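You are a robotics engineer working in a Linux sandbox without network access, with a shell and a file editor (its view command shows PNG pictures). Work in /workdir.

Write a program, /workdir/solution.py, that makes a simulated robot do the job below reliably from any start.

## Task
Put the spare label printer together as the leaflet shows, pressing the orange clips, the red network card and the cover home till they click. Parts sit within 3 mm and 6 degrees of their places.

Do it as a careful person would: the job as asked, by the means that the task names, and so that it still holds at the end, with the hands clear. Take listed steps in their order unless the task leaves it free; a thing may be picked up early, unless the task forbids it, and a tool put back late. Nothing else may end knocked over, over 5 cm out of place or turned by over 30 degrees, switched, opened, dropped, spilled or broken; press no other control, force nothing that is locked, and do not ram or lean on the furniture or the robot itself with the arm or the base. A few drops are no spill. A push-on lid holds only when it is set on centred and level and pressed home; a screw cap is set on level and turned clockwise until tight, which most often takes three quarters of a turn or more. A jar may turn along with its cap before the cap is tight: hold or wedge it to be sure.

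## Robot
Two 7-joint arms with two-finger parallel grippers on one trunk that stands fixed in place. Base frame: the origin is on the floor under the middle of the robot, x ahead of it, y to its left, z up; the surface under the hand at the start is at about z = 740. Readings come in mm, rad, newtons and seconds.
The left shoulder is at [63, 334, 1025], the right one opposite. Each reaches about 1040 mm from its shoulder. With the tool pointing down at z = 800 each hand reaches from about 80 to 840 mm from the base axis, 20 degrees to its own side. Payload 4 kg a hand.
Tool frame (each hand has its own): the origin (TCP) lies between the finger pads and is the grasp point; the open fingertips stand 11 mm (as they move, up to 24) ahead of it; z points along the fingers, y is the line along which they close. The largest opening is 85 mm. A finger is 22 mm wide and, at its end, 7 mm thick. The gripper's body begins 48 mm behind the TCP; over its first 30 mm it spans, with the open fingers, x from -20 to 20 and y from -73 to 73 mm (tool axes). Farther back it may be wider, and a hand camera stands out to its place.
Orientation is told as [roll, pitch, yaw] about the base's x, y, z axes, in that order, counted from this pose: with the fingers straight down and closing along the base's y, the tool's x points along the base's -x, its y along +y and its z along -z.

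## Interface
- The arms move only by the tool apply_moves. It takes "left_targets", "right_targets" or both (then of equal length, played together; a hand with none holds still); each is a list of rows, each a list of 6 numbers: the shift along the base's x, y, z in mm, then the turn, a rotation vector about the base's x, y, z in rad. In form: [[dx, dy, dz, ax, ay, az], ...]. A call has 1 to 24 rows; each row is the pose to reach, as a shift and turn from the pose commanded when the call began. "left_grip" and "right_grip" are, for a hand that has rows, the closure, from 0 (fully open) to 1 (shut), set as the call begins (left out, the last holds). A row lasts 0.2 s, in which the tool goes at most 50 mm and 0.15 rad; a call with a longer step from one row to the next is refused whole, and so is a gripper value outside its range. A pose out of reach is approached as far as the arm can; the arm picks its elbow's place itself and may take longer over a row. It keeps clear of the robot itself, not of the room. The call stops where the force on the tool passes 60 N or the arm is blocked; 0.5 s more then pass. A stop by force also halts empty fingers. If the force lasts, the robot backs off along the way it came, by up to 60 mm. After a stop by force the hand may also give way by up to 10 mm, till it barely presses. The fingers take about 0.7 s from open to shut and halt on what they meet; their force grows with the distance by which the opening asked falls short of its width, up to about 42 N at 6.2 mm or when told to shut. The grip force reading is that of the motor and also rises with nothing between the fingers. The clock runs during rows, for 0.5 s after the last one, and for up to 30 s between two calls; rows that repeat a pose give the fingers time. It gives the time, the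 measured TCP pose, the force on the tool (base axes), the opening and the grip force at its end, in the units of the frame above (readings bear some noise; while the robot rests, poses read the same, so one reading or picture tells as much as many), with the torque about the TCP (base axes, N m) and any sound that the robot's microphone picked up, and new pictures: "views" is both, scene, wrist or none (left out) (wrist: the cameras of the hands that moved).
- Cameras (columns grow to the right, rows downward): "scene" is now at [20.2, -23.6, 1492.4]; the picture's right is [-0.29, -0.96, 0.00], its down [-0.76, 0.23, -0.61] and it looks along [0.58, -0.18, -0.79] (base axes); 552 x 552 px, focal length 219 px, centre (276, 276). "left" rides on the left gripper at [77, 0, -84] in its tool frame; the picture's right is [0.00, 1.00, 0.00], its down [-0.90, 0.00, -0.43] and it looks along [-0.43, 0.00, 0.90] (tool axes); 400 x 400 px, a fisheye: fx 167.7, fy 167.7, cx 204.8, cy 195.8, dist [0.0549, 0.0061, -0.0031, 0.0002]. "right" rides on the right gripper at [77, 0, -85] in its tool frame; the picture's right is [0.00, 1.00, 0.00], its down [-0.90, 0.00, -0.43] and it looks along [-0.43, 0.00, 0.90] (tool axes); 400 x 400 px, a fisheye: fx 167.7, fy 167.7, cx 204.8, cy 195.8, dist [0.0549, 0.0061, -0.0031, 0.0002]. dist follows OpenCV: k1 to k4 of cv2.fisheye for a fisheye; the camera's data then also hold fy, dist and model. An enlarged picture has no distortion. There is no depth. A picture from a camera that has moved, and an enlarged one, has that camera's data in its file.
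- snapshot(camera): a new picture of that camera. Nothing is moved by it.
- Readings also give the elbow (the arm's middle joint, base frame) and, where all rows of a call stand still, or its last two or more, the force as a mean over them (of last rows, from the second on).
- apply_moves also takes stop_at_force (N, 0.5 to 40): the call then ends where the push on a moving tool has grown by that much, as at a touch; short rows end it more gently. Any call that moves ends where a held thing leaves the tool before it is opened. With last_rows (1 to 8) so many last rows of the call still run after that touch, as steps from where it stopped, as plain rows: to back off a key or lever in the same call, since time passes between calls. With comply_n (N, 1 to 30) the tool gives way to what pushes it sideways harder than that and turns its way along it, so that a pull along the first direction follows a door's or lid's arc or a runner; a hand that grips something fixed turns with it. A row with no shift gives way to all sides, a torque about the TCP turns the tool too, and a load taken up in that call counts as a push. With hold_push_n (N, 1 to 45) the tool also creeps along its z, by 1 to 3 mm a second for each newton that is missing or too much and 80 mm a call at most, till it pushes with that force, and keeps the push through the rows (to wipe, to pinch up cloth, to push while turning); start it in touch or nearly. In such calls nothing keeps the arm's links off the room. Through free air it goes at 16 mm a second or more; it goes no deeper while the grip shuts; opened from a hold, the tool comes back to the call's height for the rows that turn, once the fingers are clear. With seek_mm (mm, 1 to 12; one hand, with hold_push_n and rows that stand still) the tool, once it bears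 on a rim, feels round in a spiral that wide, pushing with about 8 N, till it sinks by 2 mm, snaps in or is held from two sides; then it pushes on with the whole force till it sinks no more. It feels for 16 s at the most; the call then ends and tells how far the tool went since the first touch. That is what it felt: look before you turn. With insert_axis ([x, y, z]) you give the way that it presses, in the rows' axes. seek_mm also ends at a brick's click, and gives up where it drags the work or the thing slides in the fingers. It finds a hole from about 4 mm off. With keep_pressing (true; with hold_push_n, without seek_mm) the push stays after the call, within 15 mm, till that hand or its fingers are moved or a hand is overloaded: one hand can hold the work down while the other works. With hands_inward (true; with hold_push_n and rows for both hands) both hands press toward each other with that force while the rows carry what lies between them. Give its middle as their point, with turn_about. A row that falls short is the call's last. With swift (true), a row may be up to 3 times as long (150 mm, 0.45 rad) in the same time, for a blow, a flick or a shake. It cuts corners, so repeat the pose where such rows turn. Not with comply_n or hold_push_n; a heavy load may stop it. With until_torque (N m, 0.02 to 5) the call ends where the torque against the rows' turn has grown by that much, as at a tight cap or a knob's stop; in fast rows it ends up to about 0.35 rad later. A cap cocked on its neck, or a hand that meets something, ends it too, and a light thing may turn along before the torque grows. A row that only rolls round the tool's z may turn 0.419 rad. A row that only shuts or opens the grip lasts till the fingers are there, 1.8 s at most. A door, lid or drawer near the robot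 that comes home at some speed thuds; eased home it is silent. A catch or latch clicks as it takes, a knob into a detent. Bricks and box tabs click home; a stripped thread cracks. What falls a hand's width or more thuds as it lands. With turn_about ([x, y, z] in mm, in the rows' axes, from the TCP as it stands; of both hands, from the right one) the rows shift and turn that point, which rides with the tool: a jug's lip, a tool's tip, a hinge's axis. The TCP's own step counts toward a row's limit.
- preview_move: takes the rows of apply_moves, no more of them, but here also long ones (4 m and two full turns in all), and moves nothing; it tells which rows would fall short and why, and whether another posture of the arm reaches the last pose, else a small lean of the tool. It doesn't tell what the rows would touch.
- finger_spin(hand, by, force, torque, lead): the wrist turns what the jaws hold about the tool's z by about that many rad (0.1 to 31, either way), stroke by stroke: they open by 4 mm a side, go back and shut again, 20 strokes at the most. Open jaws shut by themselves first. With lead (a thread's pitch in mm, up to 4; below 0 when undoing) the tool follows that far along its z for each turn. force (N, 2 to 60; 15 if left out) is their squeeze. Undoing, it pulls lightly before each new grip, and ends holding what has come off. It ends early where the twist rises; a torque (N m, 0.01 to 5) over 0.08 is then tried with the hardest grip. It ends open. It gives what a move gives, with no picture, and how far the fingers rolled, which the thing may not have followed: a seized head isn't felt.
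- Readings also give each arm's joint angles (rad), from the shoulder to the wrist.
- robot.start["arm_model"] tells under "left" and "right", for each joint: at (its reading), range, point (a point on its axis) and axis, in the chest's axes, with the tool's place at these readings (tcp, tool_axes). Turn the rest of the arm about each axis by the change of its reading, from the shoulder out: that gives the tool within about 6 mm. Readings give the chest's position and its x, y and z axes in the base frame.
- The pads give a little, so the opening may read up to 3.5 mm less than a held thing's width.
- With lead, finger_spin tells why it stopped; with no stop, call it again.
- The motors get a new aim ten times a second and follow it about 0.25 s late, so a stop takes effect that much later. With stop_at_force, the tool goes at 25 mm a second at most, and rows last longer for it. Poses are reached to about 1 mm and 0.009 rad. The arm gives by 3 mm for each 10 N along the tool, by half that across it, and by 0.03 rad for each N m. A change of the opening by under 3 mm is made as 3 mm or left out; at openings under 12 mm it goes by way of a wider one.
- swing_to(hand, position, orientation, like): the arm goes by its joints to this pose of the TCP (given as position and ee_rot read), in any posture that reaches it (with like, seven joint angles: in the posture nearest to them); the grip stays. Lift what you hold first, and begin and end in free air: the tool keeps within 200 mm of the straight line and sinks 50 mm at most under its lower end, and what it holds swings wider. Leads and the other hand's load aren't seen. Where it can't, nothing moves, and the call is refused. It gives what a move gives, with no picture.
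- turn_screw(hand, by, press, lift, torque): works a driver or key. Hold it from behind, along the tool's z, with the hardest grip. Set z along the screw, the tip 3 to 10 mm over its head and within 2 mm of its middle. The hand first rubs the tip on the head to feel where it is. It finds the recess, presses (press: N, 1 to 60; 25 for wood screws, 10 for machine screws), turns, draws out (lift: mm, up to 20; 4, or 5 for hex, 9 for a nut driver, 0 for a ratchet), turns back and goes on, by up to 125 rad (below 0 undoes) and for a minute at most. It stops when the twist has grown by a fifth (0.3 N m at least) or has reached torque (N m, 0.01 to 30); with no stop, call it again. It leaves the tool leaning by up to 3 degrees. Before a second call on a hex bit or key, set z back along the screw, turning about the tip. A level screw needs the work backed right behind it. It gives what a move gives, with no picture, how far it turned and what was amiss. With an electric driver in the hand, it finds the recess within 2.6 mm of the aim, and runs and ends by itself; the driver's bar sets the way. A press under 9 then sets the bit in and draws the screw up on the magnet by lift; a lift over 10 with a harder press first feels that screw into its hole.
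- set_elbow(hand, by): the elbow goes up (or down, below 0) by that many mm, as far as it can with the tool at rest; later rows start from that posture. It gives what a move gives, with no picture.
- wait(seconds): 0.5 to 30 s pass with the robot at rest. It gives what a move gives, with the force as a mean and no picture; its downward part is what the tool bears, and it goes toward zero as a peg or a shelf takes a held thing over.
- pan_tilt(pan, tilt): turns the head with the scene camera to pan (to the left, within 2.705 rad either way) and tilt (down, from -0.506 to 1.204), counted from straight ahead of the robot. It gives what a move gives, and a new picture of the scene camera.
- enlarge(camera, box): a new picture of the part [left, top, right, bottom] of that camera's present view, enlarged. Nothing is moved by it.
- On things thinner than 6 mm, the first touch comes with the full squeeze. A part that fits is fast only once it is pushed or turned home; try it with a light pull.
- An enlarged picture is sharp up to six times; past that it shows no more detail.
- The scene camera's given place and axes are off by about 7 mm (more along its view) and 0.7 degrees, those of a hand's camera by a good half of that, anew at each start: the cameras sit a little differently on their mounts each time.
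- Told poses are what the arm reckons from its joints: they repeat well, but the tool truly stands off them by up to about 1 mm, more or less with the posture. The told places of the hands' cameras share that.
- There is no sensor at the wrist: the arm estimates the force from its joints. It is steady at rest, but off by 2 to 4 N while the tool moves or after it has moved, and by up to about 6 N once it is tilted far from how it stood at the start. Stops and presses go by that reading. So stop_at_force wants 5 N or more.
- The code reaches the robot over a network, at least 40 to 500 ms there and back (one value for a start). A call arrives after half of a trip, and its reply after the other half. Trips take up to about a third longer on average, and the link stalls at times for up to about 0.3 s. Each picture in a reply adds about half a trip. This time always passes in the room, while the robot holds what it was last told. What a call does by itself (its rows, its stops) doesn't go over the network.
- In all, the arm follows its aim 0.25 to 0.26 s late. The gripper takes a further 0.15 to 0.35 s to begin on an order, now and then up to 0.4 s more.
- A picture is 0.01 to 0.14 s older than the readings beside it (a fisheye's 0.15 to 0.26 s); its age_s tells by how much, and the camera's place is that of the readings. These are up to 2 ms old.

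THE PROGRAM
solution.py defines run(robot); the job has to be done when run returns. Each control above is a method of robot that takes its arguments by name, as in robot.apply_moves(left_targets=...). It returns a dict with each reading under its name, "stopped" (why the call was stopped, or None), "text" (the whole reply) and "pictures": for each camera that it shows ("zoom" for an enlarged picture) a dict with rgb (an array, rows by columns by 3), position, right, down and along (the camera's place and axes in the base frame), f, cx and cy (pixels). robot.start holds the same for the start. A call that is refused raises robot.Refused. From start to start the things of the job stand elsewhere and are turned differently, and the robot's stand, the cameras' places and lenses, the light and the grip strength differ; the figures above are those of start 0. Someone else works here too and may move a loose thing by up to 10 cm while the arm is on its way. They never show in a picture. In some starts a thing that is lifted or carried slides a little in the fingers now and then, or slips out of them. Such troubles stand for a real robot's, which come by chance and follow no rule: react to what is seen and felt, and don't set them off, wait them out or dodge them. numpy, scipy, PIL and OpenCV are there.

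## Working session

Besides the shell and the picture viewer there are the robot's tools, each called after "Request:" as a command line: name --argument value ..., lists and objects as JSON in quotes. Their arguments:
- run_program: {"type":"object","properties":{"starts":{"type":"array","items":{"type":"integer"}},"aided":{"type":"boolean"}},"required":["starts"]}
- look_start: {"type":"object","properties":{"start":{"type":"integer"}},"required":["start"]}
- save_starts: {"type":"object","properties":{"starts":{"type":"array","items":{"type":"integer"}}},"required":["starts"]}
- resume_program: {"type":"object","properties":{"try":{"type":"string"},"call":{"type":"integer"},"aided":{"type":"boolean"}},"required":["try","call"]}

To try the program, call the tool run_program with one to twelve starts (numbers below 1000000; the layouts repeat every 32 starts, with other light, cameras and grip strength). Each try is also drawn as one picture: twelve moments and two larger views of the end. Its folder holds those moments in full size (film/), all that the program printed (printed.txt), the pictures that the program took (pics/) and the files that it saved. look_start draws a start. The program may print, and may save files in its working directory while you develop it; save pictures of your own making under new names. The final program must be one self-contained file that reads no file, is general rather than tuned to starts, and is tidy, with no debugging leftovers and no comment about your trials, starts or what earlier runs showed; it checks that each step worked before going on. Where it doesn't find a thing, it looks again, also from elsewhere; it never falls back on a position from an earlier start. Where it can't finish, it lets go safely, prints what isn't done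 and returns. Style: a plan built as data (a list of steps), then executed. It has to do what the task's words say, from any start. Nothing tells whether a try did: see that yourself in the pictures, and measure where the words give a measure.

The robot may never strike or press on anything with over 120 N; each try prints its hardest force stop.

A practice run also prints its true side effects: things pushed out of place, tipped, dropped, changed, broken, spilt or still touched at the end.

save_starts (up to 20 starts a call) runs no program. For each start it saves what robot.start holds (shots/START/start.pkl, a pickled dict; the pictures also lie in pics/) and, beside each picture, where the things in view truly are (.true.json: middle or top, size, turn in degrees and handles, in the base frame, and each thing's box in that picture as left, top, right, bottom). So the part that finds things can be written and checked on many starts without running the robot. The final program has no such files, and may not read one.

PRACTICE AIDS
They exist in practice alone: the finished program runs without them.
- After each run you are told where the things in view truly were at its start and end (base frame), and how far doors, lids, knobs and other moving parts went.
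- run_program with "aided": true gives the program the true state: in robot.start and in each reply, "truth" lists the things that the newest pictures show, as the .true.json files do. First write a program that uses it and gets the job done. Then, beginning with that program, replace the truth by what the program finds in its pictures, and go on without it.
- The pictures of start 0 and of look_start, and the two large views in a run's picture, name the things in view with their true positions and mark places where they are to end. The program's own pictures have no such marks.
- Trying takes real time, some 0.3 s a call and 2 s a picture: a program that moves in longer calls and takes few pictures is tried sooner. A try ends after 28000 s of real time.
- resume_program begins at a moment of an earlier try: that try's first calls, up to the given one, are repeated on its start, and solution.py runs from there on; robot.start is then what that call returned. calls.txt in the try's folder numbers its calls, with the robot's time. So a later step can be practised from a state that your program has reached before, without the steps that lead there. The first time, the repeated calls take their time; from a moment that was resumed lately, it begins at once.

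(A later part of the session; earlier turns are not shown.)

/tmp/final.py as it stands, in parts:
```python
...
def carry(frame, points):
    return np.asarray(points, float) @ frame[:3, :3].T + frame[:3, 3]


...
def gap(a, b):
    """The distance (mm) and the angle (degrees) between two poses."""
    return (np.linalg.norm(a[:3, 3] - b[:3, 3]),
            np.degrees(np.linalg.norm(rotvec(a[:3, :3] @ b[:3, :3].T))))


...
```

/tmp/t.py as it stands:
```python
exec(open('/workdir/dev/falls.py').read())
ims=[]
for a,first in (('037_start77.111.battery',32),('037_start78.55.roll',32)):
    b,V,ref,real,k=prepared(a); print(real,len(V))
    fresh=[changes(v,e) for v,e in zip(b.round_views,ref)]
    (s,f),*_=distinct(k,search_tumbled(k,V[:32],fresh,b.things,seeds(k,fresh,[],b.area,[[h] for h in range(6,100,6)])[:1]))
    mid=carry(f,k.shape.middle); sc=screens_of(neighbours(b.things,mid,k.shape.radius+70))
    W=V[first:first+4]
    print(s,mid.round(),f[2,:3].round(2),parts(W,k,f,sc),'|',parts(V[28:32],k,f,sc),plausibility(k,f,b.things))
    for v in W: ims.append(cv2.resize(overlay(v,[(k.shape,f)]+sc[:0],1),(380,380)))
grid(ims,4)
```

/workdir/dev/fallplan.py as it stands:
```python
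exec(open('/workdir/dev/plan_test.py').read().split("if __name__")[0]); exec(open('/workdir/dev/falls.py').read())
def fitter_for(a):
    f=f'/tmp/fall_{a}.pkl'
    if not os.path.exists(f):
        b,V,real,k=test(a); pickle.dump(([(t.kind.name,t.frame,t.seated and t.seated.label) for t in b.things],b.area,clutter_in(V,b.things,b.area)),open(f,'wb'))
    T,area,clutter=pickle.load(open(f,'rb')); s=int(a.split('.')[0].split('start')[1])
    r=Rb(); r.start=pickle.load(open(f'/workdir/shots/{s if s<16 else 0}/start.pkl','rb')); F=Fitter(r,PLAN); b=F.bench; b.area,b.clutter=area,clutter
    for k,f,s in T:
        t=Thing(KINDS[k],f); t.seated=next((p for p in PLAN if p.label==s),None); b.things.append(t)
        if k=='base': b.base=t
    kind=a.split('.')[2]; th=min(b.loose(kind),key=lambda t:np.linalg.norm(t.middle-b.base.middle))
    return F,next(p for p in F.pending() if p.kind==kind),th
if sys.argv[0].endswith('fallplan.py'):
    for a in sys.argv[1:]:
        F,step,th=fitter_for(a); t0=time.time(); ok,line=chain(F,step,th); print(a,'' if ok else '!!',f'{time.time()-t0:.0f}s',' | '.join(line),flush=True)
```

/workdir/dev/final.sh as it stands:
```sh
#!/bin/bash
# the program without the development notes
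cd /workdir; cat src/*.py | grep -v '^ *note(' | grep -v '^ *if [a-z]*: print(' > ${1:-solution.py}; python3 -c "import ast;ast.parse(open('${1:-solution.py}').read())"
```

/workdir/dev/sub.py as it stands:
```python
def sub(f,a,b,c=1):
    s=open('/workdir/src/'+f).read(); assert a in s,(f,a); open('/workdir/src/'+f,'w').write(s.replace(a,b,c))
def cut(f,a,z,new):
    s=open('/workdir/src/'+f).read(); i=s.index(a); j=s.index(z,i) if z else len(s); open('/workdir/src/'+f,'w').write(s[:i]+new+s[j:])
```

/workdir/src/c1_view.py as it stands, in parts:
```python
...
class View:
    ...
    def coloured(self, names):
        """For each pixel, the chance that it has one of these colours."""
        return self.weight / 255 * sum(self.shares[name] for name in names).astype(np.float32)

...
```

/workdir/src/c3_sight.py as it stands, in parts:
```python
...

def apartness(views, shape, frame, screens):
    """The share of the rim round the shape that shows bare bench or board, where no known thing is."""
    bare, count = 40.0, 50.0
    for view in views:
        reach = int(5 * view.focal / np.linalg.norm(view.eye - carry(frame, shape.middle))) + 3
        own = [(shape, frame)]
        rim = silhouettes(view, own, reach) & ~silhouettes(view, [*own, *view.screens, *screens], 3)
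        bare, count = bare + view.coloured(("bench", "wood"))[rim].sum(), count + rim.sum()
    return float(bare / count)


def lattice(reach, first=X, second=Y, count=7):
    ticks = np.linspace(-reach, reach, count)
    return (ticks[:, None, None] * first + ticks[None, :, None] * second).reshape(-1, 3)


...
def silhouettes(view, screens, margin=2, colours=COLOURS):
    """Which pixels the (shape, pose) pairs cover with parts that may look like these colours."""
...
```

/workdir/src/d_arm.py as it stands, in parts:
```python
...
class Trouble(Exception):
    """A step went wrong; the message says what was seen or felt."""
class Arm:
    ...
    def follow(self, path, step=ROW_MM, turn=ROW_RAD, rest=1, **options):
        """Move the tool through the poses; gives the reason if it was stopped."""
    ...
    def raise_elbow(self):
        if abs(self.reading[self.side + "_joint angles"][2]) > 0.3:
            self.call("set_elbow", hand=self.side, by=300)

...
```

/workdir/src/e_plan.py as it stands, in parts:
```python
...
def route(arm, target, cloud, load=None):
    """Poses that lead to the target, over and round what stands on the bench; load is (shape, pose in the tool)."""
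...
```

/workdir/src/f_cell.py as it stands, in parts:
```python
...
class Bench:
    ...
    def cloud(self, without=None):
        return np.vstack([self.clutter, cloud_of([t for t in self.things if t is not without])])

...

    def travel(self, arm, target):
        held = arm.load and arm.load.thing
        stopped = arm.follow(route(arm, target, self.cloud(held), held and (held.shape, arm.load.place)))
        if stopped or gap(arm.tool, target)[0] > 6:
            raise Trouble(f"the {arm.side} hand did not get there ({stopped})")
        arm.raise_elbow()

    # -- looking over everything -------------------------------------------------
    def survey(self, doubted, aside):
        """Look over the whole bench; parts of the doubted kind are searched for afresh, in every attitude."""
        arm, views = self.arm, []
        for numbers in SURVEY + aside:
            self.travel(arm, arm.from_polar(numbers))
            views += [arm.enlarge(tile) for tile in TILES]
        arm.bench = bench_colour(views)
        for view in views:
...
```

View /tmp/m.png

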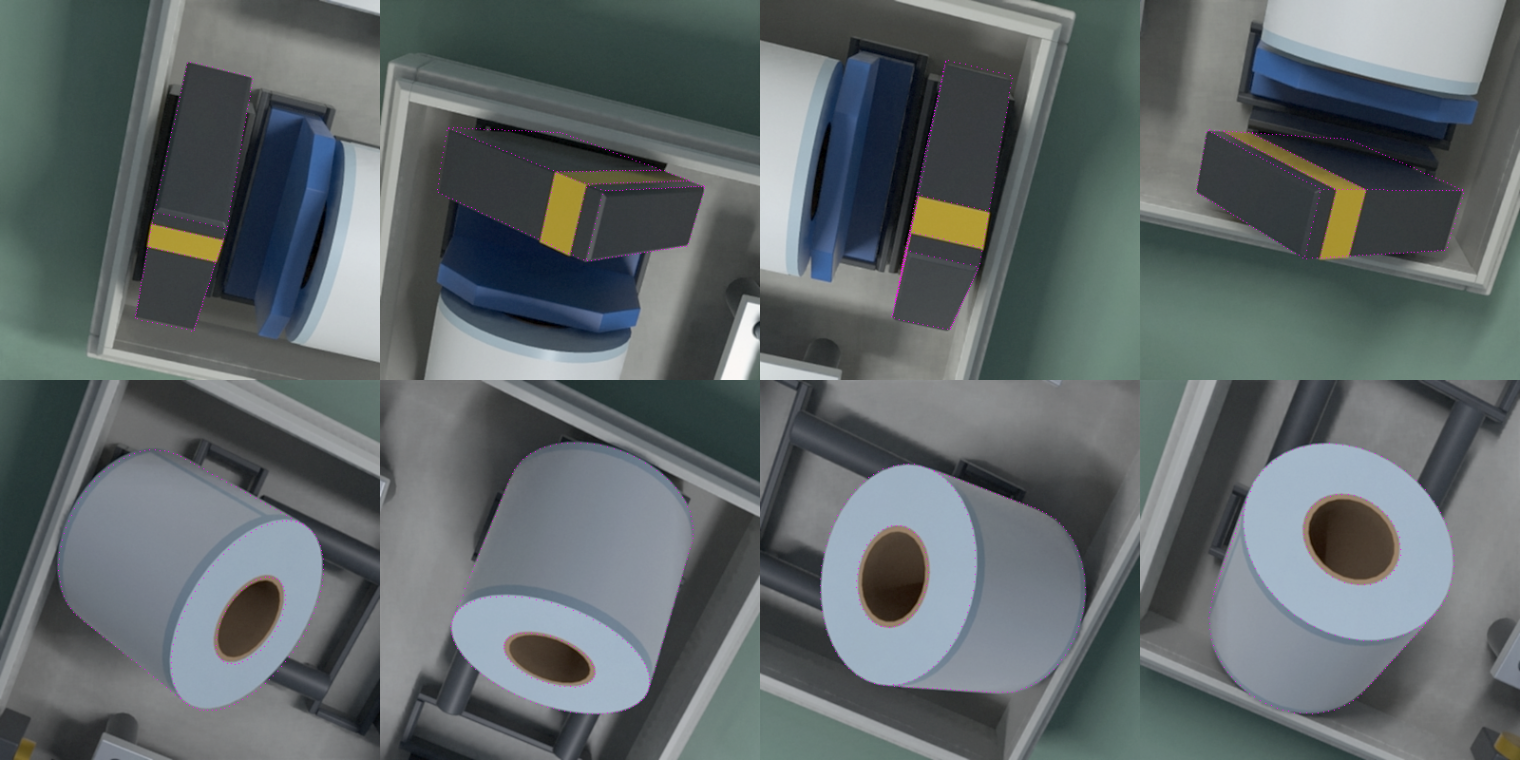

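```bash
cd /workdir && export OMP_NUM_THREADS=1 OPENBLAS_NUM_THREADS=1 && python3 - <<'E'
exec(open('dev/sub.py').read())
cut('c3_sight.py','def apartness(','def lattice(','''def apartness(views, shape, frame, screens):
    """The share of the rim round the shape that shows bare bench or board, where no known thing is."""
    bare, count, prior = 0.0, 0.0, 50.0
    for view in views:
        reach = int(5 * view.focal / np.linalg.norm(view.eye - carry(frame, shape.middle))) + 3
        rim = silhouettes(view, [(shape, frame)], reach) & ~silhouettes(view, [(shape, frame)], 3)
        free = rim & ~silhouettes(view, [*view.screens, *screens], max(reach // 3, 3))
        bare, count = bare + view.coloured(("bench", "wood"))[free].sum(), count + free.sum()
        prior += 0.03 * rim.sum()
    return float((bare + 0.8 * prior) / (count + prior))


''')
cut('f_cell.py','    def travel(','    # -- looking over','''    def travel(self, arm, target):
        held = arm.load and arm.load.thing
        for _ in range(2):
            stopped = arm.follow(route(arm, target, self.cloud(held), held and (held.shape, arm.load.place)))
            if stopped:
                break
            if gap(arm.tool, target)[0] < 6:
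                return arm.raise_elbow()
        raise Trouble(f"the {arm.side} hand did not get there ({stopped})")

''')
E
python3 /tmp/t.py; cut -c1-150 runs/037_start98/log.txt | sed -n '/DROP right clip/,/print head/p' | grep -v 'find\|base base' | head -50; cat dev/det.py dev/par.sh
```

```text
[{'name': 'battery pack', 'centre': [715.0, -532.0, 788.0], 'size': [18.0, 50.0, 56.0], 'yaw': -75.0, 'tilt': 51, 'foot_top_z': [751.0, 825.0]}] 36
0.3346055326470512 [ 715. -531.  788.] [-0.    0.77  0.63] sup 0.78 like 0.96 apart 0.56 | sup 0.63 like 0.87 apart 0.69 1.0
[{'name': 'narrow label roll', 'centre': [562.0, -420.0, 791.0], 'size': [58.0, 58.0, 52.0], 'yaw': 130.0, 'tilt': 45, 'foot_top_z': [746.0, 836.0]}] 36
0.4488450666336656 [ 563. -419.  792.] [-0.7  -0.    0.71] sup 0.81 like 0.94 apart 0.74 | sup 0.61 like 0.92 apart 0.88 1.0
  DROP right clip 178 mm short
right clip: dropped on purpose
   29 calibrate base 0.65 d [-0.0, 0.1, 0.0] a [-0.0, 0.0, 0.0]
   29 examine clip 0.56 d [0.1, -0.2, 0.1] a [-180.0, 0.1, 0.0]
   29 survey: [('clip', [574, -305, 761], [0.0, -0.0, 1.0])] 14 21975
clip via right 8.7 20.0 (38, 30) [0. 1.] 0.0
   30 sight clip 0.57 d [0.2, -0.2, 0.4] a [-0.0, 0.0, -0.3]
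   31 sight clip 0.61 d [0.1, -0.3, 0.7] a [-0.0, 0.0, 0.1]
   32 load 0.55 0.58 0.65 clip 0.55 d [0.7, -0.4, 0.1] a [0.0, 0.3, 0.1]
   33 load 0.49 0.49 0.52 clip 0.49 d [0.1, 0.1, 0.0] a [-0.0, 0.2, 0.1]
   33 down clip 0.00 d [0.3, 0.3, 2.0] a [-0.1, -0.1, 0.1]
   34 calibrate base 0.65 d [-0.0, -0.2, -0.0] a [-0.0, 0.0, 0.0]
   34 audit 0.73 roller 0.74 d [-0.1, 0.2, -0.0] a [3.6, 0.7, -0.5]
   34 survey: [] 14 29355
right clip direct right 2.5 20.0 (38, 30)
   35 sight clip 0.53 d [0.8, 0.6, 0.0] a [-0.0, 0.0, -0.5]
   36 sight clip 0.51 d [0.2, -0.1, 0.0] a [-0.0, 0.0, 0.0]
   37 load 0.43 0.43 0.47 clip 0.43 d [0.1, -0.5, 0.0] a [-0.0, -0.0, 0.2]
   38 load 0.60 0.59 0.67 clip 0.60 d [0.1, -0.1, 0.0] a [-0.0, -0.0, 0.2]
   40 load 0.58 0.58 0.59 clip 0.58 d [-0.0, 0.0, -0.0] a [0.0, -0.0, 0.1]
   41 in clip 0.00 d [-0.3, 0.3, 5.9] a [0.3, -0.1, -0.1]
   42 load 0.61 0.61 0.63 clip 0.61 d [-0.1, 0.2, 0.0] a [-0.0, -0.0, 0.1]
   44 load 0.59 0.57 0.59 clip 0.59 d [0.3, -0.2, -0.0] a [0.0, -0.0, -0.0]
   45 in clip 0.00 d [0.2, 0.2, 5.9] a [0.1, 0.1, 0.0]
   45 seek clip 0.00 d [-3.0, -0.3, 5.7] a [-0.3, -0.1, -1.1]
   46 load 0.60 0.60 0.63 clip 0.60 d [-0.2, -0.1, -0.0] a [-0.0, -0.0, 0.0]
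   48 load 0.60 0.59 0.61 clip 0.60 d [-0.1, 0.0, -0.0] a [0.0, -0.0, -0.0]
   49 in clip 0.00 d [-0.2, 0.4, 5.8] a [-0.0, -0.0, 0.1]
   49 seek clip 0.00 d [-3.2, -0.0, 5.8] a [-0.7, -0.0, -1.4]
right clip: the clip does not go in
   49 down clip 0.00 d [0.3, -0.2, 0.1] a [0.0, 0.1, 0.2]
   50 calibrate base 0.66 d [1.0, -0.1, -0.0] a [-0.0, 0.0, -0.0]
   50 examine clip 0.57 d [0.2, 0.3, 0.0] a [-180.0, -0.0, 0.0]
   50 audit 0.75 roller 0.74 d [0.0, 0.3, 0.4] a [0.9, 0.5, -0.4]
   50 survey: [('clip', [499, -490, 748], [-0.0, -0.0, -1.0])] 14 26177
clip via right 23.8 20.0 (38, 30) [0. 1.] 0.0
   51 sight clip 0.75 d [0.3, 0.5, 0.0] a [0.0, -0.0, 0.2]
   52 sight clip 0.75 d [-0.1, -0.1, 0.0] a [0.0, 0.0, -0.1]
   53 load 0.70 0.69 0.74 clip 0.70 d [0.1, -0.2, 0.1] a [-0.3, -0.1, 0.3]
   54 load 0.70 0.72 0.74 clip 0.70 d [-0.0, 0.2, 0.0] a [0.0, 0.1, 0.0]
   54 down clip 0.00 d [-0.0, 0.3, -0.2] a [0.0, -0.0, 0.1]
clip via right 14.2 20.0 (38, 30) [0. 1.] 0.0
   55 sight clip 0.75 d [0.2, -0.0, -0.7] a [0.0, -0.0, -0.0]
   56 sight clip 0.75 d [0.1, -0.0, 0.1] a [0.0, -0.2, -0.0]
   57 load 0.74 0.74 0.75 clip 0.74 d [-0.0, -0.6, 0.0] a [-0.1, -0.3, 0.0]
   58 load 0.67 0.68 0.70 clip 0.67 d [-0.2, -0.1, -0.0] a [0.0, -0.3, 0.1]
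   58 down clip 0.00 d [0.1, -0.0, -0.1] a [0.3, -0.2, -0.0]
right clip direct right 2.5 20.0 (38, 30)
   59 sight clip 0.79 d [0.2, -0.1, 0.0] a [-0.0, 0.0, -0.2]
   60 sight clip 0.78 d [-0.4, -0.0, 0.0] a [-0.0, 0.0, 0.1]
exec(open('dev/tools.py').read())
def err(kind,F,G):
    if kind.name=='roller': return np.linalg.norm(F[:3,3]-G[:3,3]),np.degrees(np.arccos(np.clip(F[:3,0]@G[:3,0],-1,1)))
    return np.linalg.norm(carry(F,kind.shape.middle)-carry(G,kind.shape.middle)),min(gap(F@pose(rotation=t),G)[1] for t in kind.turns)
for s in map(int,sys.argv[1:]):
    t0=time.time()
    V=dataset(s,'s*'); b=bench_colour(V)
    for v in V: v.bench=b
    A=bench_extent(V); T=fitted(s); known=[]; line=[]
    for kind in KINDS.values():
        n=2 if kind.name in('clip','guide') else 1; t1=time.time()
        found=search(kind,V,known,A,kind.rests[:1],n)
        for k,(sc,F) in enumerate(found):
            e=min([err(kind,F,G) for m,sh,G in T if m==kind.name]+[(999,0)])
            if k<n and sc>LIKELY: known.append(Thing(kind,F)); line.append(f'{kind.name} {sc:.2f}'+(f' !!{e[0]:.0f}/{e[1]:.0f}' if e[0]>2.5 or e[1]>4 else ''))
            elif k<=n: line[-1]+=f' ({sc:.2f})'
    print(s,round(time.time()-t0),'s',', '.join(line),flush=True)
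#!/bin/bash
# par.sh script args...: the arguments shared out over two processes
export OMP_NUM_THREADS=1 OPENBLAS_NUM_THREADS=1; s=$1; shift; a=(); b=(); i=0
for x in "$@"; do if (( i++ % 2 )); then b+=("$x"); else a+=("$x"); fi; done
python3 $s "${a[@]}" > /tmp/pa 2>&1 & python3 $s "${b[@]}" > /tmp/pb 2>&1; wait; cat /tmp/pa /tmp/pb | sort -s -k1,1V
```

```bash
cd /workdir && rm -f /tmp/fall_0*.pkl; dev/par.sh dev/fallplan.py 037_start77.111.battery 037_start78.55.roll; dev/par.sh dev/det.py 0 1 2 3 4 5 6 7 8 9 10 11 12 13 14 15 | cut -c1-260
```

```text
037_start77.111.battery 40s 6 ok [715, -532, 788] e 0.8 tilt 51/51
037_start77.111.battery  8s r c6 w18 6/45 s0 ->[0.0, 0.0, 1.0] | r c2 w50 0/0 s0 ->[0.0, 0.0, 1.0]
037_start78.55.roll 18s 6 ok [562, -420, 791] e 1.4 tilt 45/45
037_start78.55.roll  9s r c5 w58 15/30 s0 ->[0.0, 0.0, 1.0] | r c2 w52 0/0 s0 ->[-0.0, -0.0, 1.0]
0 20 s leaflet 0.61, base 0.52, board 0.46, cover 0.57, roll 0.76, guide 0.78, guide 0.56, card 0.70, head 0.63, clip 0.62, clip 0.59, roller 0.67, battery 0.62, bar 0.45
1 20 s leaflet 0.69, base 0.51, board 0.47, cover 0.62, roll 0.65, guide 0.68, guide 0.66, card 0.63, head 0.57, clip 0.60, clip 0.50, roller 0.64, battery 0.55, bar 0.45
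2 20 s leaflet 0.62, base 0.53, board 0.44, cover 0.61, roll 0.66, guide 0.65, guide 0.62, card 0.77, head 0.61, clip 0.56, clip 0.51, roller 0.63, battery 0.59, bar 0.43
3 28 s leaflet 0.70, base 0.47, board 0.41, cover 0.35, roll 0.72, guide 0.60, guide 0.56, card 0.61, head 0.39 !!5/8 (0.08), clip 0.58, clip 0.55, roller 0.61 (0.11), battery 0.50 (0.01), bar 0.45
4 23 s leaflet 0.34 !!37/0, base 0.42, board 0.38, cover 0.62, roll 0.62 (0.09), guide 0.56, guide 0.49, card 0.64 (0.06), head 0.64 (0.04), clip 0.60, clip 0.56, roller 0.61, battery 0.54, bar 0.54 (0.09)
5 37 s leaflet 0.63, base 0.41 (0.09), board 0.43, cover 0.44, roll 0.62, guide 0.51, guide 0.47, card 0.60 (0.08), head 0.51, clip 0.48, clip 0.42 (0.03), roller 0.50, battery 0.50, bar 0.40 (0.11)
6 22 s leaflet 0.66, base 0.54, board 0.39, cover 0.58, roll 0.68, guide 0.66, guide 0.61, card 0.60 (0.09), head 0.68, clip 0.51, clip 0.48, roller 0.60, battery 0.58, bar 0.44
7 20 s leaflet 0.65, base 0.50, board 0.44, cover 0.61, roll 0.71, guide 0.56, guide 0.50, card 0.69 (0.09), head 0.56, clip 0.58, clip 0.56, roller 0.64, battery 0.46, bar 0.47
8 30 s leaflet 0.66, base 0.58, board 0.41, cover 0.58, roll 0.70, guide 0.65, guide 0.62, card 0.71 (0.09), head 0.36 !!6/10 (0.20), clip 0.61, clip 0.53, roller 0.64, battery 0.58, bar 0.47
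9 28 s leaflet 0.60, base 0.47, board 0.41, cover 0.53, roll 0.58, guide 0.61, guide 0.48, card 0.59 (0.14), head 0.64, clip 0.55, clip 0.47, roller 0.63, battery 0.47, bar 0.40 (0.21)
10 28 s leaflet 0.63, base 0.48, board 0.53, cover 0.61, roll 0.67, guide 0.57, guide 0.50, card 0.63 (0.09), head 0.65, clip 0.58, clip 0.56, roller 0.60, battery 0.56, bar 0.39 (0.22)
11 30 s leaflet 0.61, base 0.50, board 0.37, cover 0.53, roll 0.67, guide 0.71, guide 0.66, card 0.60 (0.09), head 0.36 !!9/1 (0.12), clip 0.53, clip 0.50, roller 0.63, battery 0.51, bar 0.47
12 23 s leaflet 0.68, base 0.46, board 0.34, cover 0.44, roll 0.63, guide 0.65, guide 0.42, card 0.57 (0.09), head 0.63, clip 0.56, clip 0.47, roller 0.55, battery 0.54, bar 0.54
13 22 s leaflet 0.57, base 0.49, board 0.46, cover 0.48, roll 0.75, guide 0.66, guide 0.60, card 0.65, head 0.66, clip 0.63, clip 0.43, roller 0.59, battery 0.49 (0.02), bar 0.43
14 24 s leaflet 0.63, base 0.50, board 0.46, cover 0.52, roll 0.69, guide 0.78, guide 0.54, card 0.61 (0.09), head 0.66, clip 0.64, clip 0.50, roller 0.58, battery 0.67, bar 0.49
15 24 s leaflet 0.70, base 0.48, board 0.46, cover 0.58, roll 0.66, guide 0.71, guide 0.63, card 0.67 (0.08), head 0.56, clip 0.60, clip 0.48, roller 0.61, battery 0.43, bar 0.44
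```

```bash
cd /workdir && cp -r src /tmp/src_bak7 && dev/final.sh && wc -l solution.py && awk 'length>120{print FILENAME": "FNR": "length}' solution.py; grep -n "note(\|print(\|open(\|truth\|start [0-9]" solution.py; python3 - <<'E'
import ast,re,collections
src=open('/workdir/solution.py').read(); tree=ast.parse(src)
words=collections.Counter(re.findall(r'[A-Za-z_]\w*',src))
for n in ast.walk(tree):
    if isinstance(n,(ast.FunctionDef,ast.ClassDef)) and words[n.name]<2: print('unused def',n.name)
    if isinstance(n,(ast.Import,ast.ImportFrom)):
        for a in n.names:
            if words[(a.asname or a.name).split('.')[-1]]<2: print('unused import',a.name)
    if isinstance(n,ast.FunctionDef):
        st={x.id for x in ast.walk(n) if isinstance(x,ast.Name) and isinstance(x.ctx,ast.Store)}|{a.arg for a in n.args.args}
        ld={x.id for x in ast.walk(n) if isinstance(x,ast.Name) and isinstance(x.ctx,ast.Load)}
        if st-ld-{'_','self'}: print('unused local',n.name,st-ld-{'_','self'})
for n in tree.body:
    if isinstance(n,ast.Assign):
        for x in ast.walk(n.targets[0]):
            if isinstance(x,ast.Name) and words[x.id]<2: print('unused global',x.id)
attrs=collections.Counter(x.attr for x in ast.walk(tree) if isinstance(x,ast.Attribute) and isinstance(x.ctx,ast.Load))
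print([x.attr for x in ast.walk(tree) if isinstance(x,ast.Attribute) and isinstance(x.ctx,ast.Store) and not attrs[x.attr]])
E
cat src/a_geom.py; sed -n '76,$p' src/c1_view.py
```

```text
2051 solution.py
1855:                print(f"leaving the work: {trouble}")
2028:                print(f"{step.label}: {trouble}")
2051:    print("Not done: " + ", ".join(left_over) if left_over else "The printer is put together.")
unused def rot_y
unused def run
unused local sight_load {'kept'}
['rounded', 'edge_prism', 'chosen']
import copy
import functools
import itertools
from collections import Counter, namedtuple

import cv2
import numpy as np
from scipy import ndimage
from scipy.spatial import cKDTree
from scipy.spatial.transform import Rotation

# ---------------------------------------------------------------------------
# Geometry: poses are 4 x 4 matrices, lengths are in mm
# ---------------------------------------------------------------------------
UP = np.array([0.0, 0.0, 1.0])
HAND_DOWN = np.diag([-1.0, 1.0, -1.0])


def rot(vector):
    return Rotation.from_rotvec(np.array(vector, float)).as_matrix()


def rotvec(matrix):
    return Rotation.from_matrix(matrix).as_rotvec()


def rot_x(degrees):
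    return rot([np.radians(degrees), 0, 0])


def rot_y(degrees):
    return rot([0, np.radians(degrees), 0])


def rot_z(degrees):
    return rot([0, 0, np.radians(degrees)])


def pose(position=(0, 0, 0), rotation=None):
    matrix = np.eye(4)
    matrix[:3, 3] = position
    if rotation is not None:
        matrix[:3, :3] = rotation
    return matrix


def inv(frame):
    return pose(-frame[:3, :3].T @ frame[:3, 3], frame[:3, :3].T)


def carry(frame, points):
    return np.asarray(points, float) @ frame[:3, :3].T + frame[:3, 3]


def shifted(frame, by):
    return pose(frame[:3, 3] + by, frame[:3, :3])


def unit(vectors):
    return vectors / np.maximum(np.linalg.norm(vectors, axis=-1, keepdims=True), 1e-9)


def gap(a, b):
    """The distance (mm) and the angle (degrees) between two poses."""
    return (np.linalg.norm(a[:3, 3] - b[:3, 3]),
            np.degrees(np.linalg.norm(rotvec(a[:3, :3] @ b[:3, :3].T))))


def heading(vector):
    return np.degrees(np.arctan2(vector[1], vector[0]))


def between(a, b, share):
    turn = rot(share * rotvec(b[:3, :3] @ a[:3, :3].T))
    return pose(a[:3, 3] + share * (b[:3, 3] - a[:3, 3]), turn @ a[:3, :3])


# ---------------------------------------------------------------------------
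# Shapes: unions of convex prisms
# ---------------------------------------------------------------------------
class Prism:
    """A convex outline drawn out along one axis; a rounded one has no lengthwise edges."""

    def __init__(self, colour, outline, axis, low, high, rounded=False):
        outline = np.array(outline, float)
        count = len(outline)
        across = [i for i in range(3) if i != axis]
        corners = np.zeros((2, count, 3))
        corners[:, :, across] = outline
        corners[0, :, axis], corners[1, :, axis] = sorted((low, high))
        along = np.eye(3)[axis]
        sides = unit(np.cross(np.roll(corners[0], -1, 0) - corners[0], along))
        sides *= np.sign(sides[0] @ (corners[0, 0] - corners[0].mean(0)))
        self.colour, self.rounded = colour, rounded
        self.corners = corners.reshape(-1, 3)
        self.normals = np.vstack([sides, -along, along])
        self.offsets = (self.normals @ self.corners.T).max(1)
        self.faces = [corners[[0, 0, 1, 1], [i, (i + 1) % count, (i + 1) % count, i]]
                      for i in range(count)] + [corners[0], corners[1]]
        self.edges = []
        for i in range(count):
            j = (i + 1) % count
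            self.edges.append((corners[0, i], corners[0, j], sides[i], -along, False))
            self.edges.append((corners[1, i], corners[1, j], sides[i], along, False))
            self.edges.append((corners[0, j], corners[1, j], sides[i], sides[j], rounded))


def box(colour, x, y, z):
    return Prism(colour, [(x[0], y[0]), (x[1], y[0]), (x[1], y[1]), (x[0], y[1])], 2, *z)


def rod(colour, axis, centre, radius, span, sides=16):
    angles = (np.arange(sides) + 0.5) * 2 * np.pi / sides
    outline = np.c_[np.cos(angles), np.sin(angles)] * radius * (1 + 3.3 / sides ** 2) + centre
    return Prism(colour, outline, axis, *span, rounded=True)


def half(size, middle=0.0):
    return middle - size / 2, middle + size / 2


class Shape:
    """Prisms, with points sampled along their edges and over their surface."""

    def __init__(self, prisms, edge_step=2.0, skin_step=3.0):
        self.prisms = prisms
        self.corners = np.vstack([p.corners for p in prisms])
        self.low, self.high = self.corners.min(0), self.corners.max(0)
        self.middle = (self.low + self.high) / 2
        self.radius = float(np.linalg.norm(self.corners - self.middle, axis=1).max())
        rows = []
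        for index, prism in enumerate(prisms):
            for a, b, first, second, outline_only in prism.edges:
                length = np.linalg.norm(b - a)
                count = max(1, round(length / edge_step)) if length > 0.7 else 0
                for share in (np.arange(count) + 0.5) / max(count, 1):
                    rows.append(np.r_[a + share * (b - a), (b - a) / length, first, second, outline_only, index])
        rows = np.array(rows)
        rows = rows[self.real_edges(rows[:, :3], rows[:, 6:9], rows[:, 9:12], rows[:, 13].astype(int))]
        self.edge_points, self.edge_ways = rows[:, :3], rows[:, 3:6]
        self.edge_normals = rows[:, 6:9], rows[:, 9:12]
        self.outline_only, self.edge_prism = rows[:, 12] > 0, rows[:, 13].astype(int)
        skin = [np.c_[points, np.tile(np.r_[normal, index, area], (len(points), 1))]
                for index, prism in enumerate(prisms)
                for face, normal in zip(prism.faces, prism.normals)
                for points, area in [face_points(face, normal, prism, skin_step)]]
        skin = np.vstack(skin)
        skin = skin[self.distance(skin[:, :3] + 0.02 * skin[:, 3:6]) > 0]
        self.skin, self.skin_normals, self.skin_areas = skin[:, :3], skin[:, 3:6], skin[:, 7]
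        self.skin_colours = np.array([prisms[int(i)].colour for i in skin[:, 6]])

    def real_edges(self, points, first, second, owners):
        """Which edge points are neither buried nor on a flush joint between prisms of one colour."""
        colours = np.array([p.colour for p in self.prisms] + [""])
        probes = []
        for way in (first + second, first - second, second - first):
            spots = points + 0.1 * unit(way)
            inside = np.array([(spots @ p.normals.T - p.offsets).max(1) < 0 for p in self.prisms])
            probes.append(colours[np.where(inside.any(0), inside.argmax(0), -1)])
        out, left, right = (probe != "" for probe in probes)
        flush = ~out & (left != right) & (np.where(left, probes[1], probes[2]) == colours[owners])
        return ~(flush | (out & left & right) | (out & ((first * second).sum(1) > 0.8)))

    def distance(self, points):
        """How far points lie outside (a lower bound; negative inside)."""
        return np.min([(points @ p.normals.T - p.offsets).max(1) for p in self.prisms], axis=0)

    def hides(self, eye, points, slack=0.6):
        """Which of the points the shape hides from the eye."""
        rays = points - eye
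        reach = 1 - slack / np.linalg.norm(rays, axis=1)
        hidden = np.zeros(len(points), bool)
        for prism in self.prisms:
            rate = prism.normals @ rays.T
            rate[np.abs(rate) < 1e-9] = 1e-9
            where = (prism.offsets - 0.02 - prism.normals @ eye)[:, None] / rate
            enter = np.where(rate < 0, where, 0).max(0)
            hidden |= enter < np.minimum(np.where(rate > 0, where, 1).min(0), reach)
        return hidden

    def visible_edges(self, eye):
        rays = eye - self.edge_points
        first, second = ((n * rays).sum(1) > 0 for n in self.edge_normals)
        chosen = np.flatnonzero(np.where(self.outline_only, first != second, first | second))
        return chosen[~self.hides(eye, self.edge_points[chosen])]


def face_points(face, normal, prism, step):
    """A grid of points on one face of a prism, and the area that each stands for."""
    u = unit(face[1] - face[0])
    v = np.cross(normal, u)
    ticks, area = [], 1.0
    for way in (u, v):
        low, high = ((face - face[0]) @ way).min(), ((face - face[0]) @ way).max()
        count = max(1, round((high - low) / step)) if high - low > 0.7 else 0
        ticks.append(low + (np.arange(count) + 0.5) * (high - low) / max(count, 1))
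        area *= (high - low) / max(count, 1)
    points = face[0] + (ticks[0][:, None, None] * u + ticks[1][None, :, None] * v).reshape(-1, 3)
    return points[(points @ prism.normals.T - prism.offsets).max(1) < 1e-3], area


        return hidden


def sample(image, pixels):
    flat = pixels.reshape(len(pixels), -1, 2).astype(np.float32)
    values = cv2.remap(image, flat[..., 0], flat[..., 1], cv2.INTER_LINEAR, borderMode=cv2.BORDER_REPLICATE)
    return values.reshape(pixels.shape[:-1] + image.shape[2:])


class Trace:
    """The visible edge points of a shape in one view, and the picture's edges near each."""

    def __init__(self, view, shape, frame, reach, screens=()):
        chosen = shape.visible_edges(carry(inv(frame), view.eye))
        world = carry(frame, shape.edge_points[chosen])
        pixels = view.project(world)
        keep = view.shows(pixels, 4)
        keep[keep] = ~view.screened(world[keep], screens)
        chosen, world, pixels = chosen[keep], world[keep], pixels[keep]
        ways = view.project(world + 0.5 * shape.edge_ways[chosen] @ frame[:3, :3].T) - pixels
        self.view, self.chosen, self.points, self.pixels = view, chosen, shape.edge_points[chosen], pixels
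        self.normals = unit(ways)[:, ::-1] * [1, -1]
        self.scale = 1 / np.linalg.norm(
            np.cross(view.rays(pixels + self.normals), world - view.eye), axis=1)
        self.peaks, self.strengths = np.zeros((2, len(chosen), 4))
        if len(chosen):
            self.find_peaks(unit(ways), int(np.clip(reach * np.median(self.scale), 3, 40)) + 2)

    def find_peaks(self, ways, span):
        steps = np.arange(-span, span + 1.0)
        line = self.pixels[:, None] + steps[None, :, None] * self.normals[:, None]
        profile = sum(sample(self.view.tones(), line + k * ways[:, None]) for k in (-2, -1, 0, 1, 2)) / 5
        slope = np.linalg.norm(profile[:, 2:] - profile[:, :-2], axis=2)
        before, here, after = slope[:, :-2], slope[:, 1:-1], slope[:, 2:]
        height = np.where((here > before) & (here >= after) & self.view.shows(line[:, 2:-2]), here, 0)
        place = steps[2:-2] + 0.5 * (before - after) / np.minimum(before - 2 * here + after, -1e-6)
        best = np.argsort(-height, axis=1)[:, :4]
        self.peaks = np.take_along_axis(place, best, 1)
        height = np.take_along_axis(height, best, 1)
        self.strengths = np.clip((height - 0.04) / 0.25, 0, 1)

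    def offsets(self, frame, mount=None):
        """How far (pixels) each point has moved along its normal, with the shape at this pose."""
        camera = self.view.frame if mount is None else self.view.told @ mount
        moved = self.view.pixels(carry(inv(camera) @ frame, self.points))
        return ((moved - self.pixels) * self.normals).sum(1)

    def pull(self, offsets, width):
        """Each point's miss (mm) from its likeliest edge, and the trust in that edge."""
        miss = (self.peaks - offsets[:, None]) / self.scale[:, None]
        spread = np.maximum(width, 0.7 / self.scale)[:, None]
        trust = self.strengths * np.exp(-0.5 * (miss / spread) ** 2)
        best = trust.argmax(1)[:, None]
        return np.take_along_axis(miss, best, 1)[:, 0], np.take_along_axis(trust, best, 1)[:, 0]


def settle(measure, count, prior, widths):
    """Robust least squares over count numbers that start at zero.

    measure(values) gives the offsets of each trace; prior holds the numbers' expected spread.
    Returns the numbers, and the share of the edge points that found their edge.
    """
    values = np.zeros(count)
    support = 0.0
    for width in widths:
        traces = measure(values, width)
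        if not sum(len(t.points) for t, _ in traces):
            return values, 0.0
        start = values.copy()
        base = [offsets(start) for _, offsets in traces]
        slopes = [np.stack([(offsets(start + 1e-2 * step) - zero) / (1e-2 * t.scale) for step in np.eye(count)], 1)
                  for (t, offsets), zero in zip(traces, base)]
        for _ in range(6):
            matrix, vector = np.diag(1 / prior ** 2), -values / prior ** 2
            trusts = []
            for (trace, _), zero, slope in zip(traces, base, slopes):
                miss, trust = trace.pull(zero + trace.scale * (slope @ (values - start)), width)
                weight = trust / max(width, 0.5) ** 2 / 4
                matrix += slope.T @ (weight[:, None] * slope)
                vector += slope.T @ (weight * miss)
                trusts.append(trust)
            values += np.linalg.solve(matrix, vector)
        support = sum(map(np.sum, trusts)) / (sum(map(len, trusts)) + 8)
    return values, support


def nudged(frame, pivot, values, axes=np.eye(3)):
    """The pose shifted by values[:3] (mm) and turned by values[3:] (degrees) about the pivot."""
    return pose(pivot + axes @ values[:3], rot(axes @ np.radians(values[3:6]))) @ shifted(frame, -pivot)


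# How far off (mm) edges are looked for in the rounds of a fit, and how freely a pose may move (mm, degrees)
FINE = (1.0, 0.5, 0.4, 0.4)
MEDIUM = (2.0, *FINE)
COARSE = (5.0, 3.0, *MEDIUM)
ON_BENCH = np.array([8, 8, 0.01, 0.01, 0.01, 10])
ANY_WAY = np.array([8, 8, 8, 10, 10, 10.0])


def fit(views, shape, frame, freedom=ON_BENCH, widths=(2.0, 1.0, 0.5, 0.4), screens=(), axes=np.eye(3), pivot=None):
    """Refine a shape's pose on the edges in the views; gives the pose and its support (0 to 1).

    freedom holds how far it may be expected to shift along and turn about the axes, at the pivot.
    """
    placed = functools.partial(nudged, frame, carry(frame, shape.middle) if pivot is None else pivot, axes=axes)

    def measure(values, width):
        traces = [Trace(v, shape, placed(values), 2.5 * width, screens) for v in views]
        return [(t, lambda x, t=t: t.offsets(placed(x))) for t in traces]

    values, support = settle(measure, 6, np.asarray(freedom, float), widths)
    return placed(values), support


def fit_mount(views, shape, frame, mount, widths, screens=()):
    """Refine both a shape's pose on the bench and the camera's mount, from views taken all round it."""
    pivot = carry(frame, shape.middle)

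    def remounted(values):
        return mount @ pose(values[6:9], rot(np.radians(values[9:])))

    def measure(values, width):
        for view in views:
            view.mount = remounted(values)
        traces = [Trace(v, shape, nudged(frame, pivot, values), 2.5 * width, screens) for v in views]
        return [(t, lambda x, t=t: t.offsets(nudged(frame, pivot, x), remounted(x))) for t in traces]

    values, support = settle(measure, 12, np.r_[ON_BENCH, 4, 4, 8, 0.6, 0.6, 0.6], widths)
    for view in views:
        view.mount = remounted(values)
    return nudged(frame, pivot, values), remounted(values), support
```

```bash
cd /workdir; ls; ls src dev; cat dev/final.sh; cat dev/mk.sh; grep -n "rot_y" -r src dev | head; grep -n "rounded\|edge_prism\|chosen\|kept" -r src dev/*.py | head -40
```

```text
data
dev
pics
runs
shots
solution.py
src
start0
dev:
base.pkl
base2.pkl
basefit.py
common.py
det.py
drag_exp.py
drop.py
e1.py
e2.py
e3.py
e4.py
e5.py
e6.py
e7.py
e8.py
fallplan.py
falls.py
falls.txt
final.sh
log.py
log.sh
log2.sh
mk.sh
mont.py
note.py
par.sh
partfit.py
plan_test.py
show.py
sub.py
sv.py
tools.py

src:
a_geom.py
b_shapes.py
c1_view.py
c2_kinds.py
c3_sight.py
d_arm.py
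e_plan.py
f_cell.py
g_work.py
#!/bin/bash
# the program without the development notes
cd /workdir; cat src/*.py | grep -v '^ *note(' | grep -v '^ *if [a-z]*: print(' > ${1:-solution.py}; python3 -c "import ast;ast.parse(open('${1:-solution.py}').read())"
#!/bin/bash
cd /workdir; cat src/*.py "$@" > solution.py; python3 -c "import ast;ast.parse(open('/workdir/solution.py').read())"
src/a_geom.py:31:def rot_y(degrees):
dev/tools.py:122:    elif n=='card': R=rot_z(y)@rot_y(-90)
src/a_geom.py:82:    """A convex outline drawn out along one axis; a rounded one has no lengthwise edges."""
src/a_geom.py:84:    def __init__(self, colour, outline, axis, low, high, rounded=False):
src/a_geom.py:94:        self.colour, self.rounded = colour, rounded
src/a_geom.py:105:            self.edges.append((corners[0, j], corners[1, j], sides[i], sides[j], rounded))
src/a_geom.py:115:    return Prism(colour, outline, axis, *span, rounded=True)
src/a_geom.py:142:        self.outline_only, self.edge_prism = rows[:, 12] > 0, rows[:, 13].astype(int)
src/a_geom.py:184:        chosen = np.flatnonzero(np.where(self.outline_only, first != second, first | second))
src/a_geom.py:185:        return chosen[~self.hides(eye, self.edge_points[chosen])]
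src/b_shapes.py:56:                               (-14.15, 15.95), (-14.5, 15.1)], 0, *half(19.3), rounded=True),
src/e_plan.py:212:        chosen = order[np.unique(tools[order, :3, :3].round(2) + 0.0, axis=0, return_index=True)[1]]
src/e_plan.py:213:        ways.append((down, rest, tools[chosen], totals[chosen]))
src/e_plan.py:227:    chosen = np.argsort(costs)[:20]
src/e_plan.py:228:    spots = np.array([pose(np.r_[places[i], 0], rot_z(yaw)) for i in chosen for yaw in range(0, 360, 30)])
src/e_plan.py:235:        totals.append(np.repeat(costs[chosen], 12) + np.minimum((handy + onward).min(1), 60) + RELAY_COST * repeats)
src/c3_sight.py:56:        chosen = np.flatnonzero((unit(eye - shape.skin) * shape.skin_normals).sum(1) > 0.15)
src/c3_sight.py:57:        share = min(1.0, count / max(len(chosen), 1))
src/c3_sight.py:58:        chosen = np.random.default_rng(0).permutation(chosen)[:count]
src/c3_sight.py:59:        chosen = chosen[~shape.hides(eye, shape.skin[chosen], 0.02)]
src/c3_sight.py:60:        self.view, self.points, self.colours = view, carry(frame, shape.skin[chosen]), shape.skin_colours[chosen]
src/c3_sight.py:61:        self.areas = shape.skin_normals[chosen] @ frame[:3, :3].T * shape.skin_areas[chosen, None] / share
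src/c3_sight.py:223:    The leeway is the share of the score that is kept where a sheen washes out all colour.
src/c3_sight.py:254:    kept = []
src/c3_sight.py:256:        if all(misfit(kind, frame, other)[0] > 15 for _, other in kept):
src/c3_sight.py:257:            kept.append((score, frame))
src/c3_sight.py:258:    return kept
src/c3_sight.py:291:        chosen = best_views(views, kind.shape, middle, screens, 4 if kind.grips else 8)
src/c3_sight.py:292:        if chosen:
src/c3_sight.py:293:            look = functools.partial(judge, chosen, kind.shape, freedom=lying(level), screens=screens, leeway=0.2)
src/c3_sight.py:295:            fits = [look(frame, widths=widths) for frame in guesses(kind, chosen, place, level, rests, screens)]
src/c3_sight.py:299:            found = distinct(kind, found + [likeliest(kind, fits, chosen, known, screens)])
src/c3_sight.py:309:        chosen = best_views(views, kind.shape, middle, screens, 4)
src/c3_sight.py:310:        found.append(judge(chosen, kind.shape, frame, ON_BENCH, COARSE, screens) if chosen else (0, frame))
src/c3_sight.py:329:    kept, taken = [], np.zeros((0, 9))
src/c3_sight.py:332:            kept.append(turn)
src/c3_sight.py:334:    return kept
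src/c3_sight.py:345:    extent, kept = kind.shape.high - kind.shape.low, [np.eye(3)]
src/c3_sight.py:349:                np.allclose(turn, other @ alike, atol=0.01) for other in kept for alike in same):
src/c3_sight.py:350:            kept.append(turn)
src/c3_sight.py:351:    return kept
src/c3_sight.py:378:        chosen, telling = (best_views(some, kind.shape, place, screens, 4) for some in (views, clues))
```

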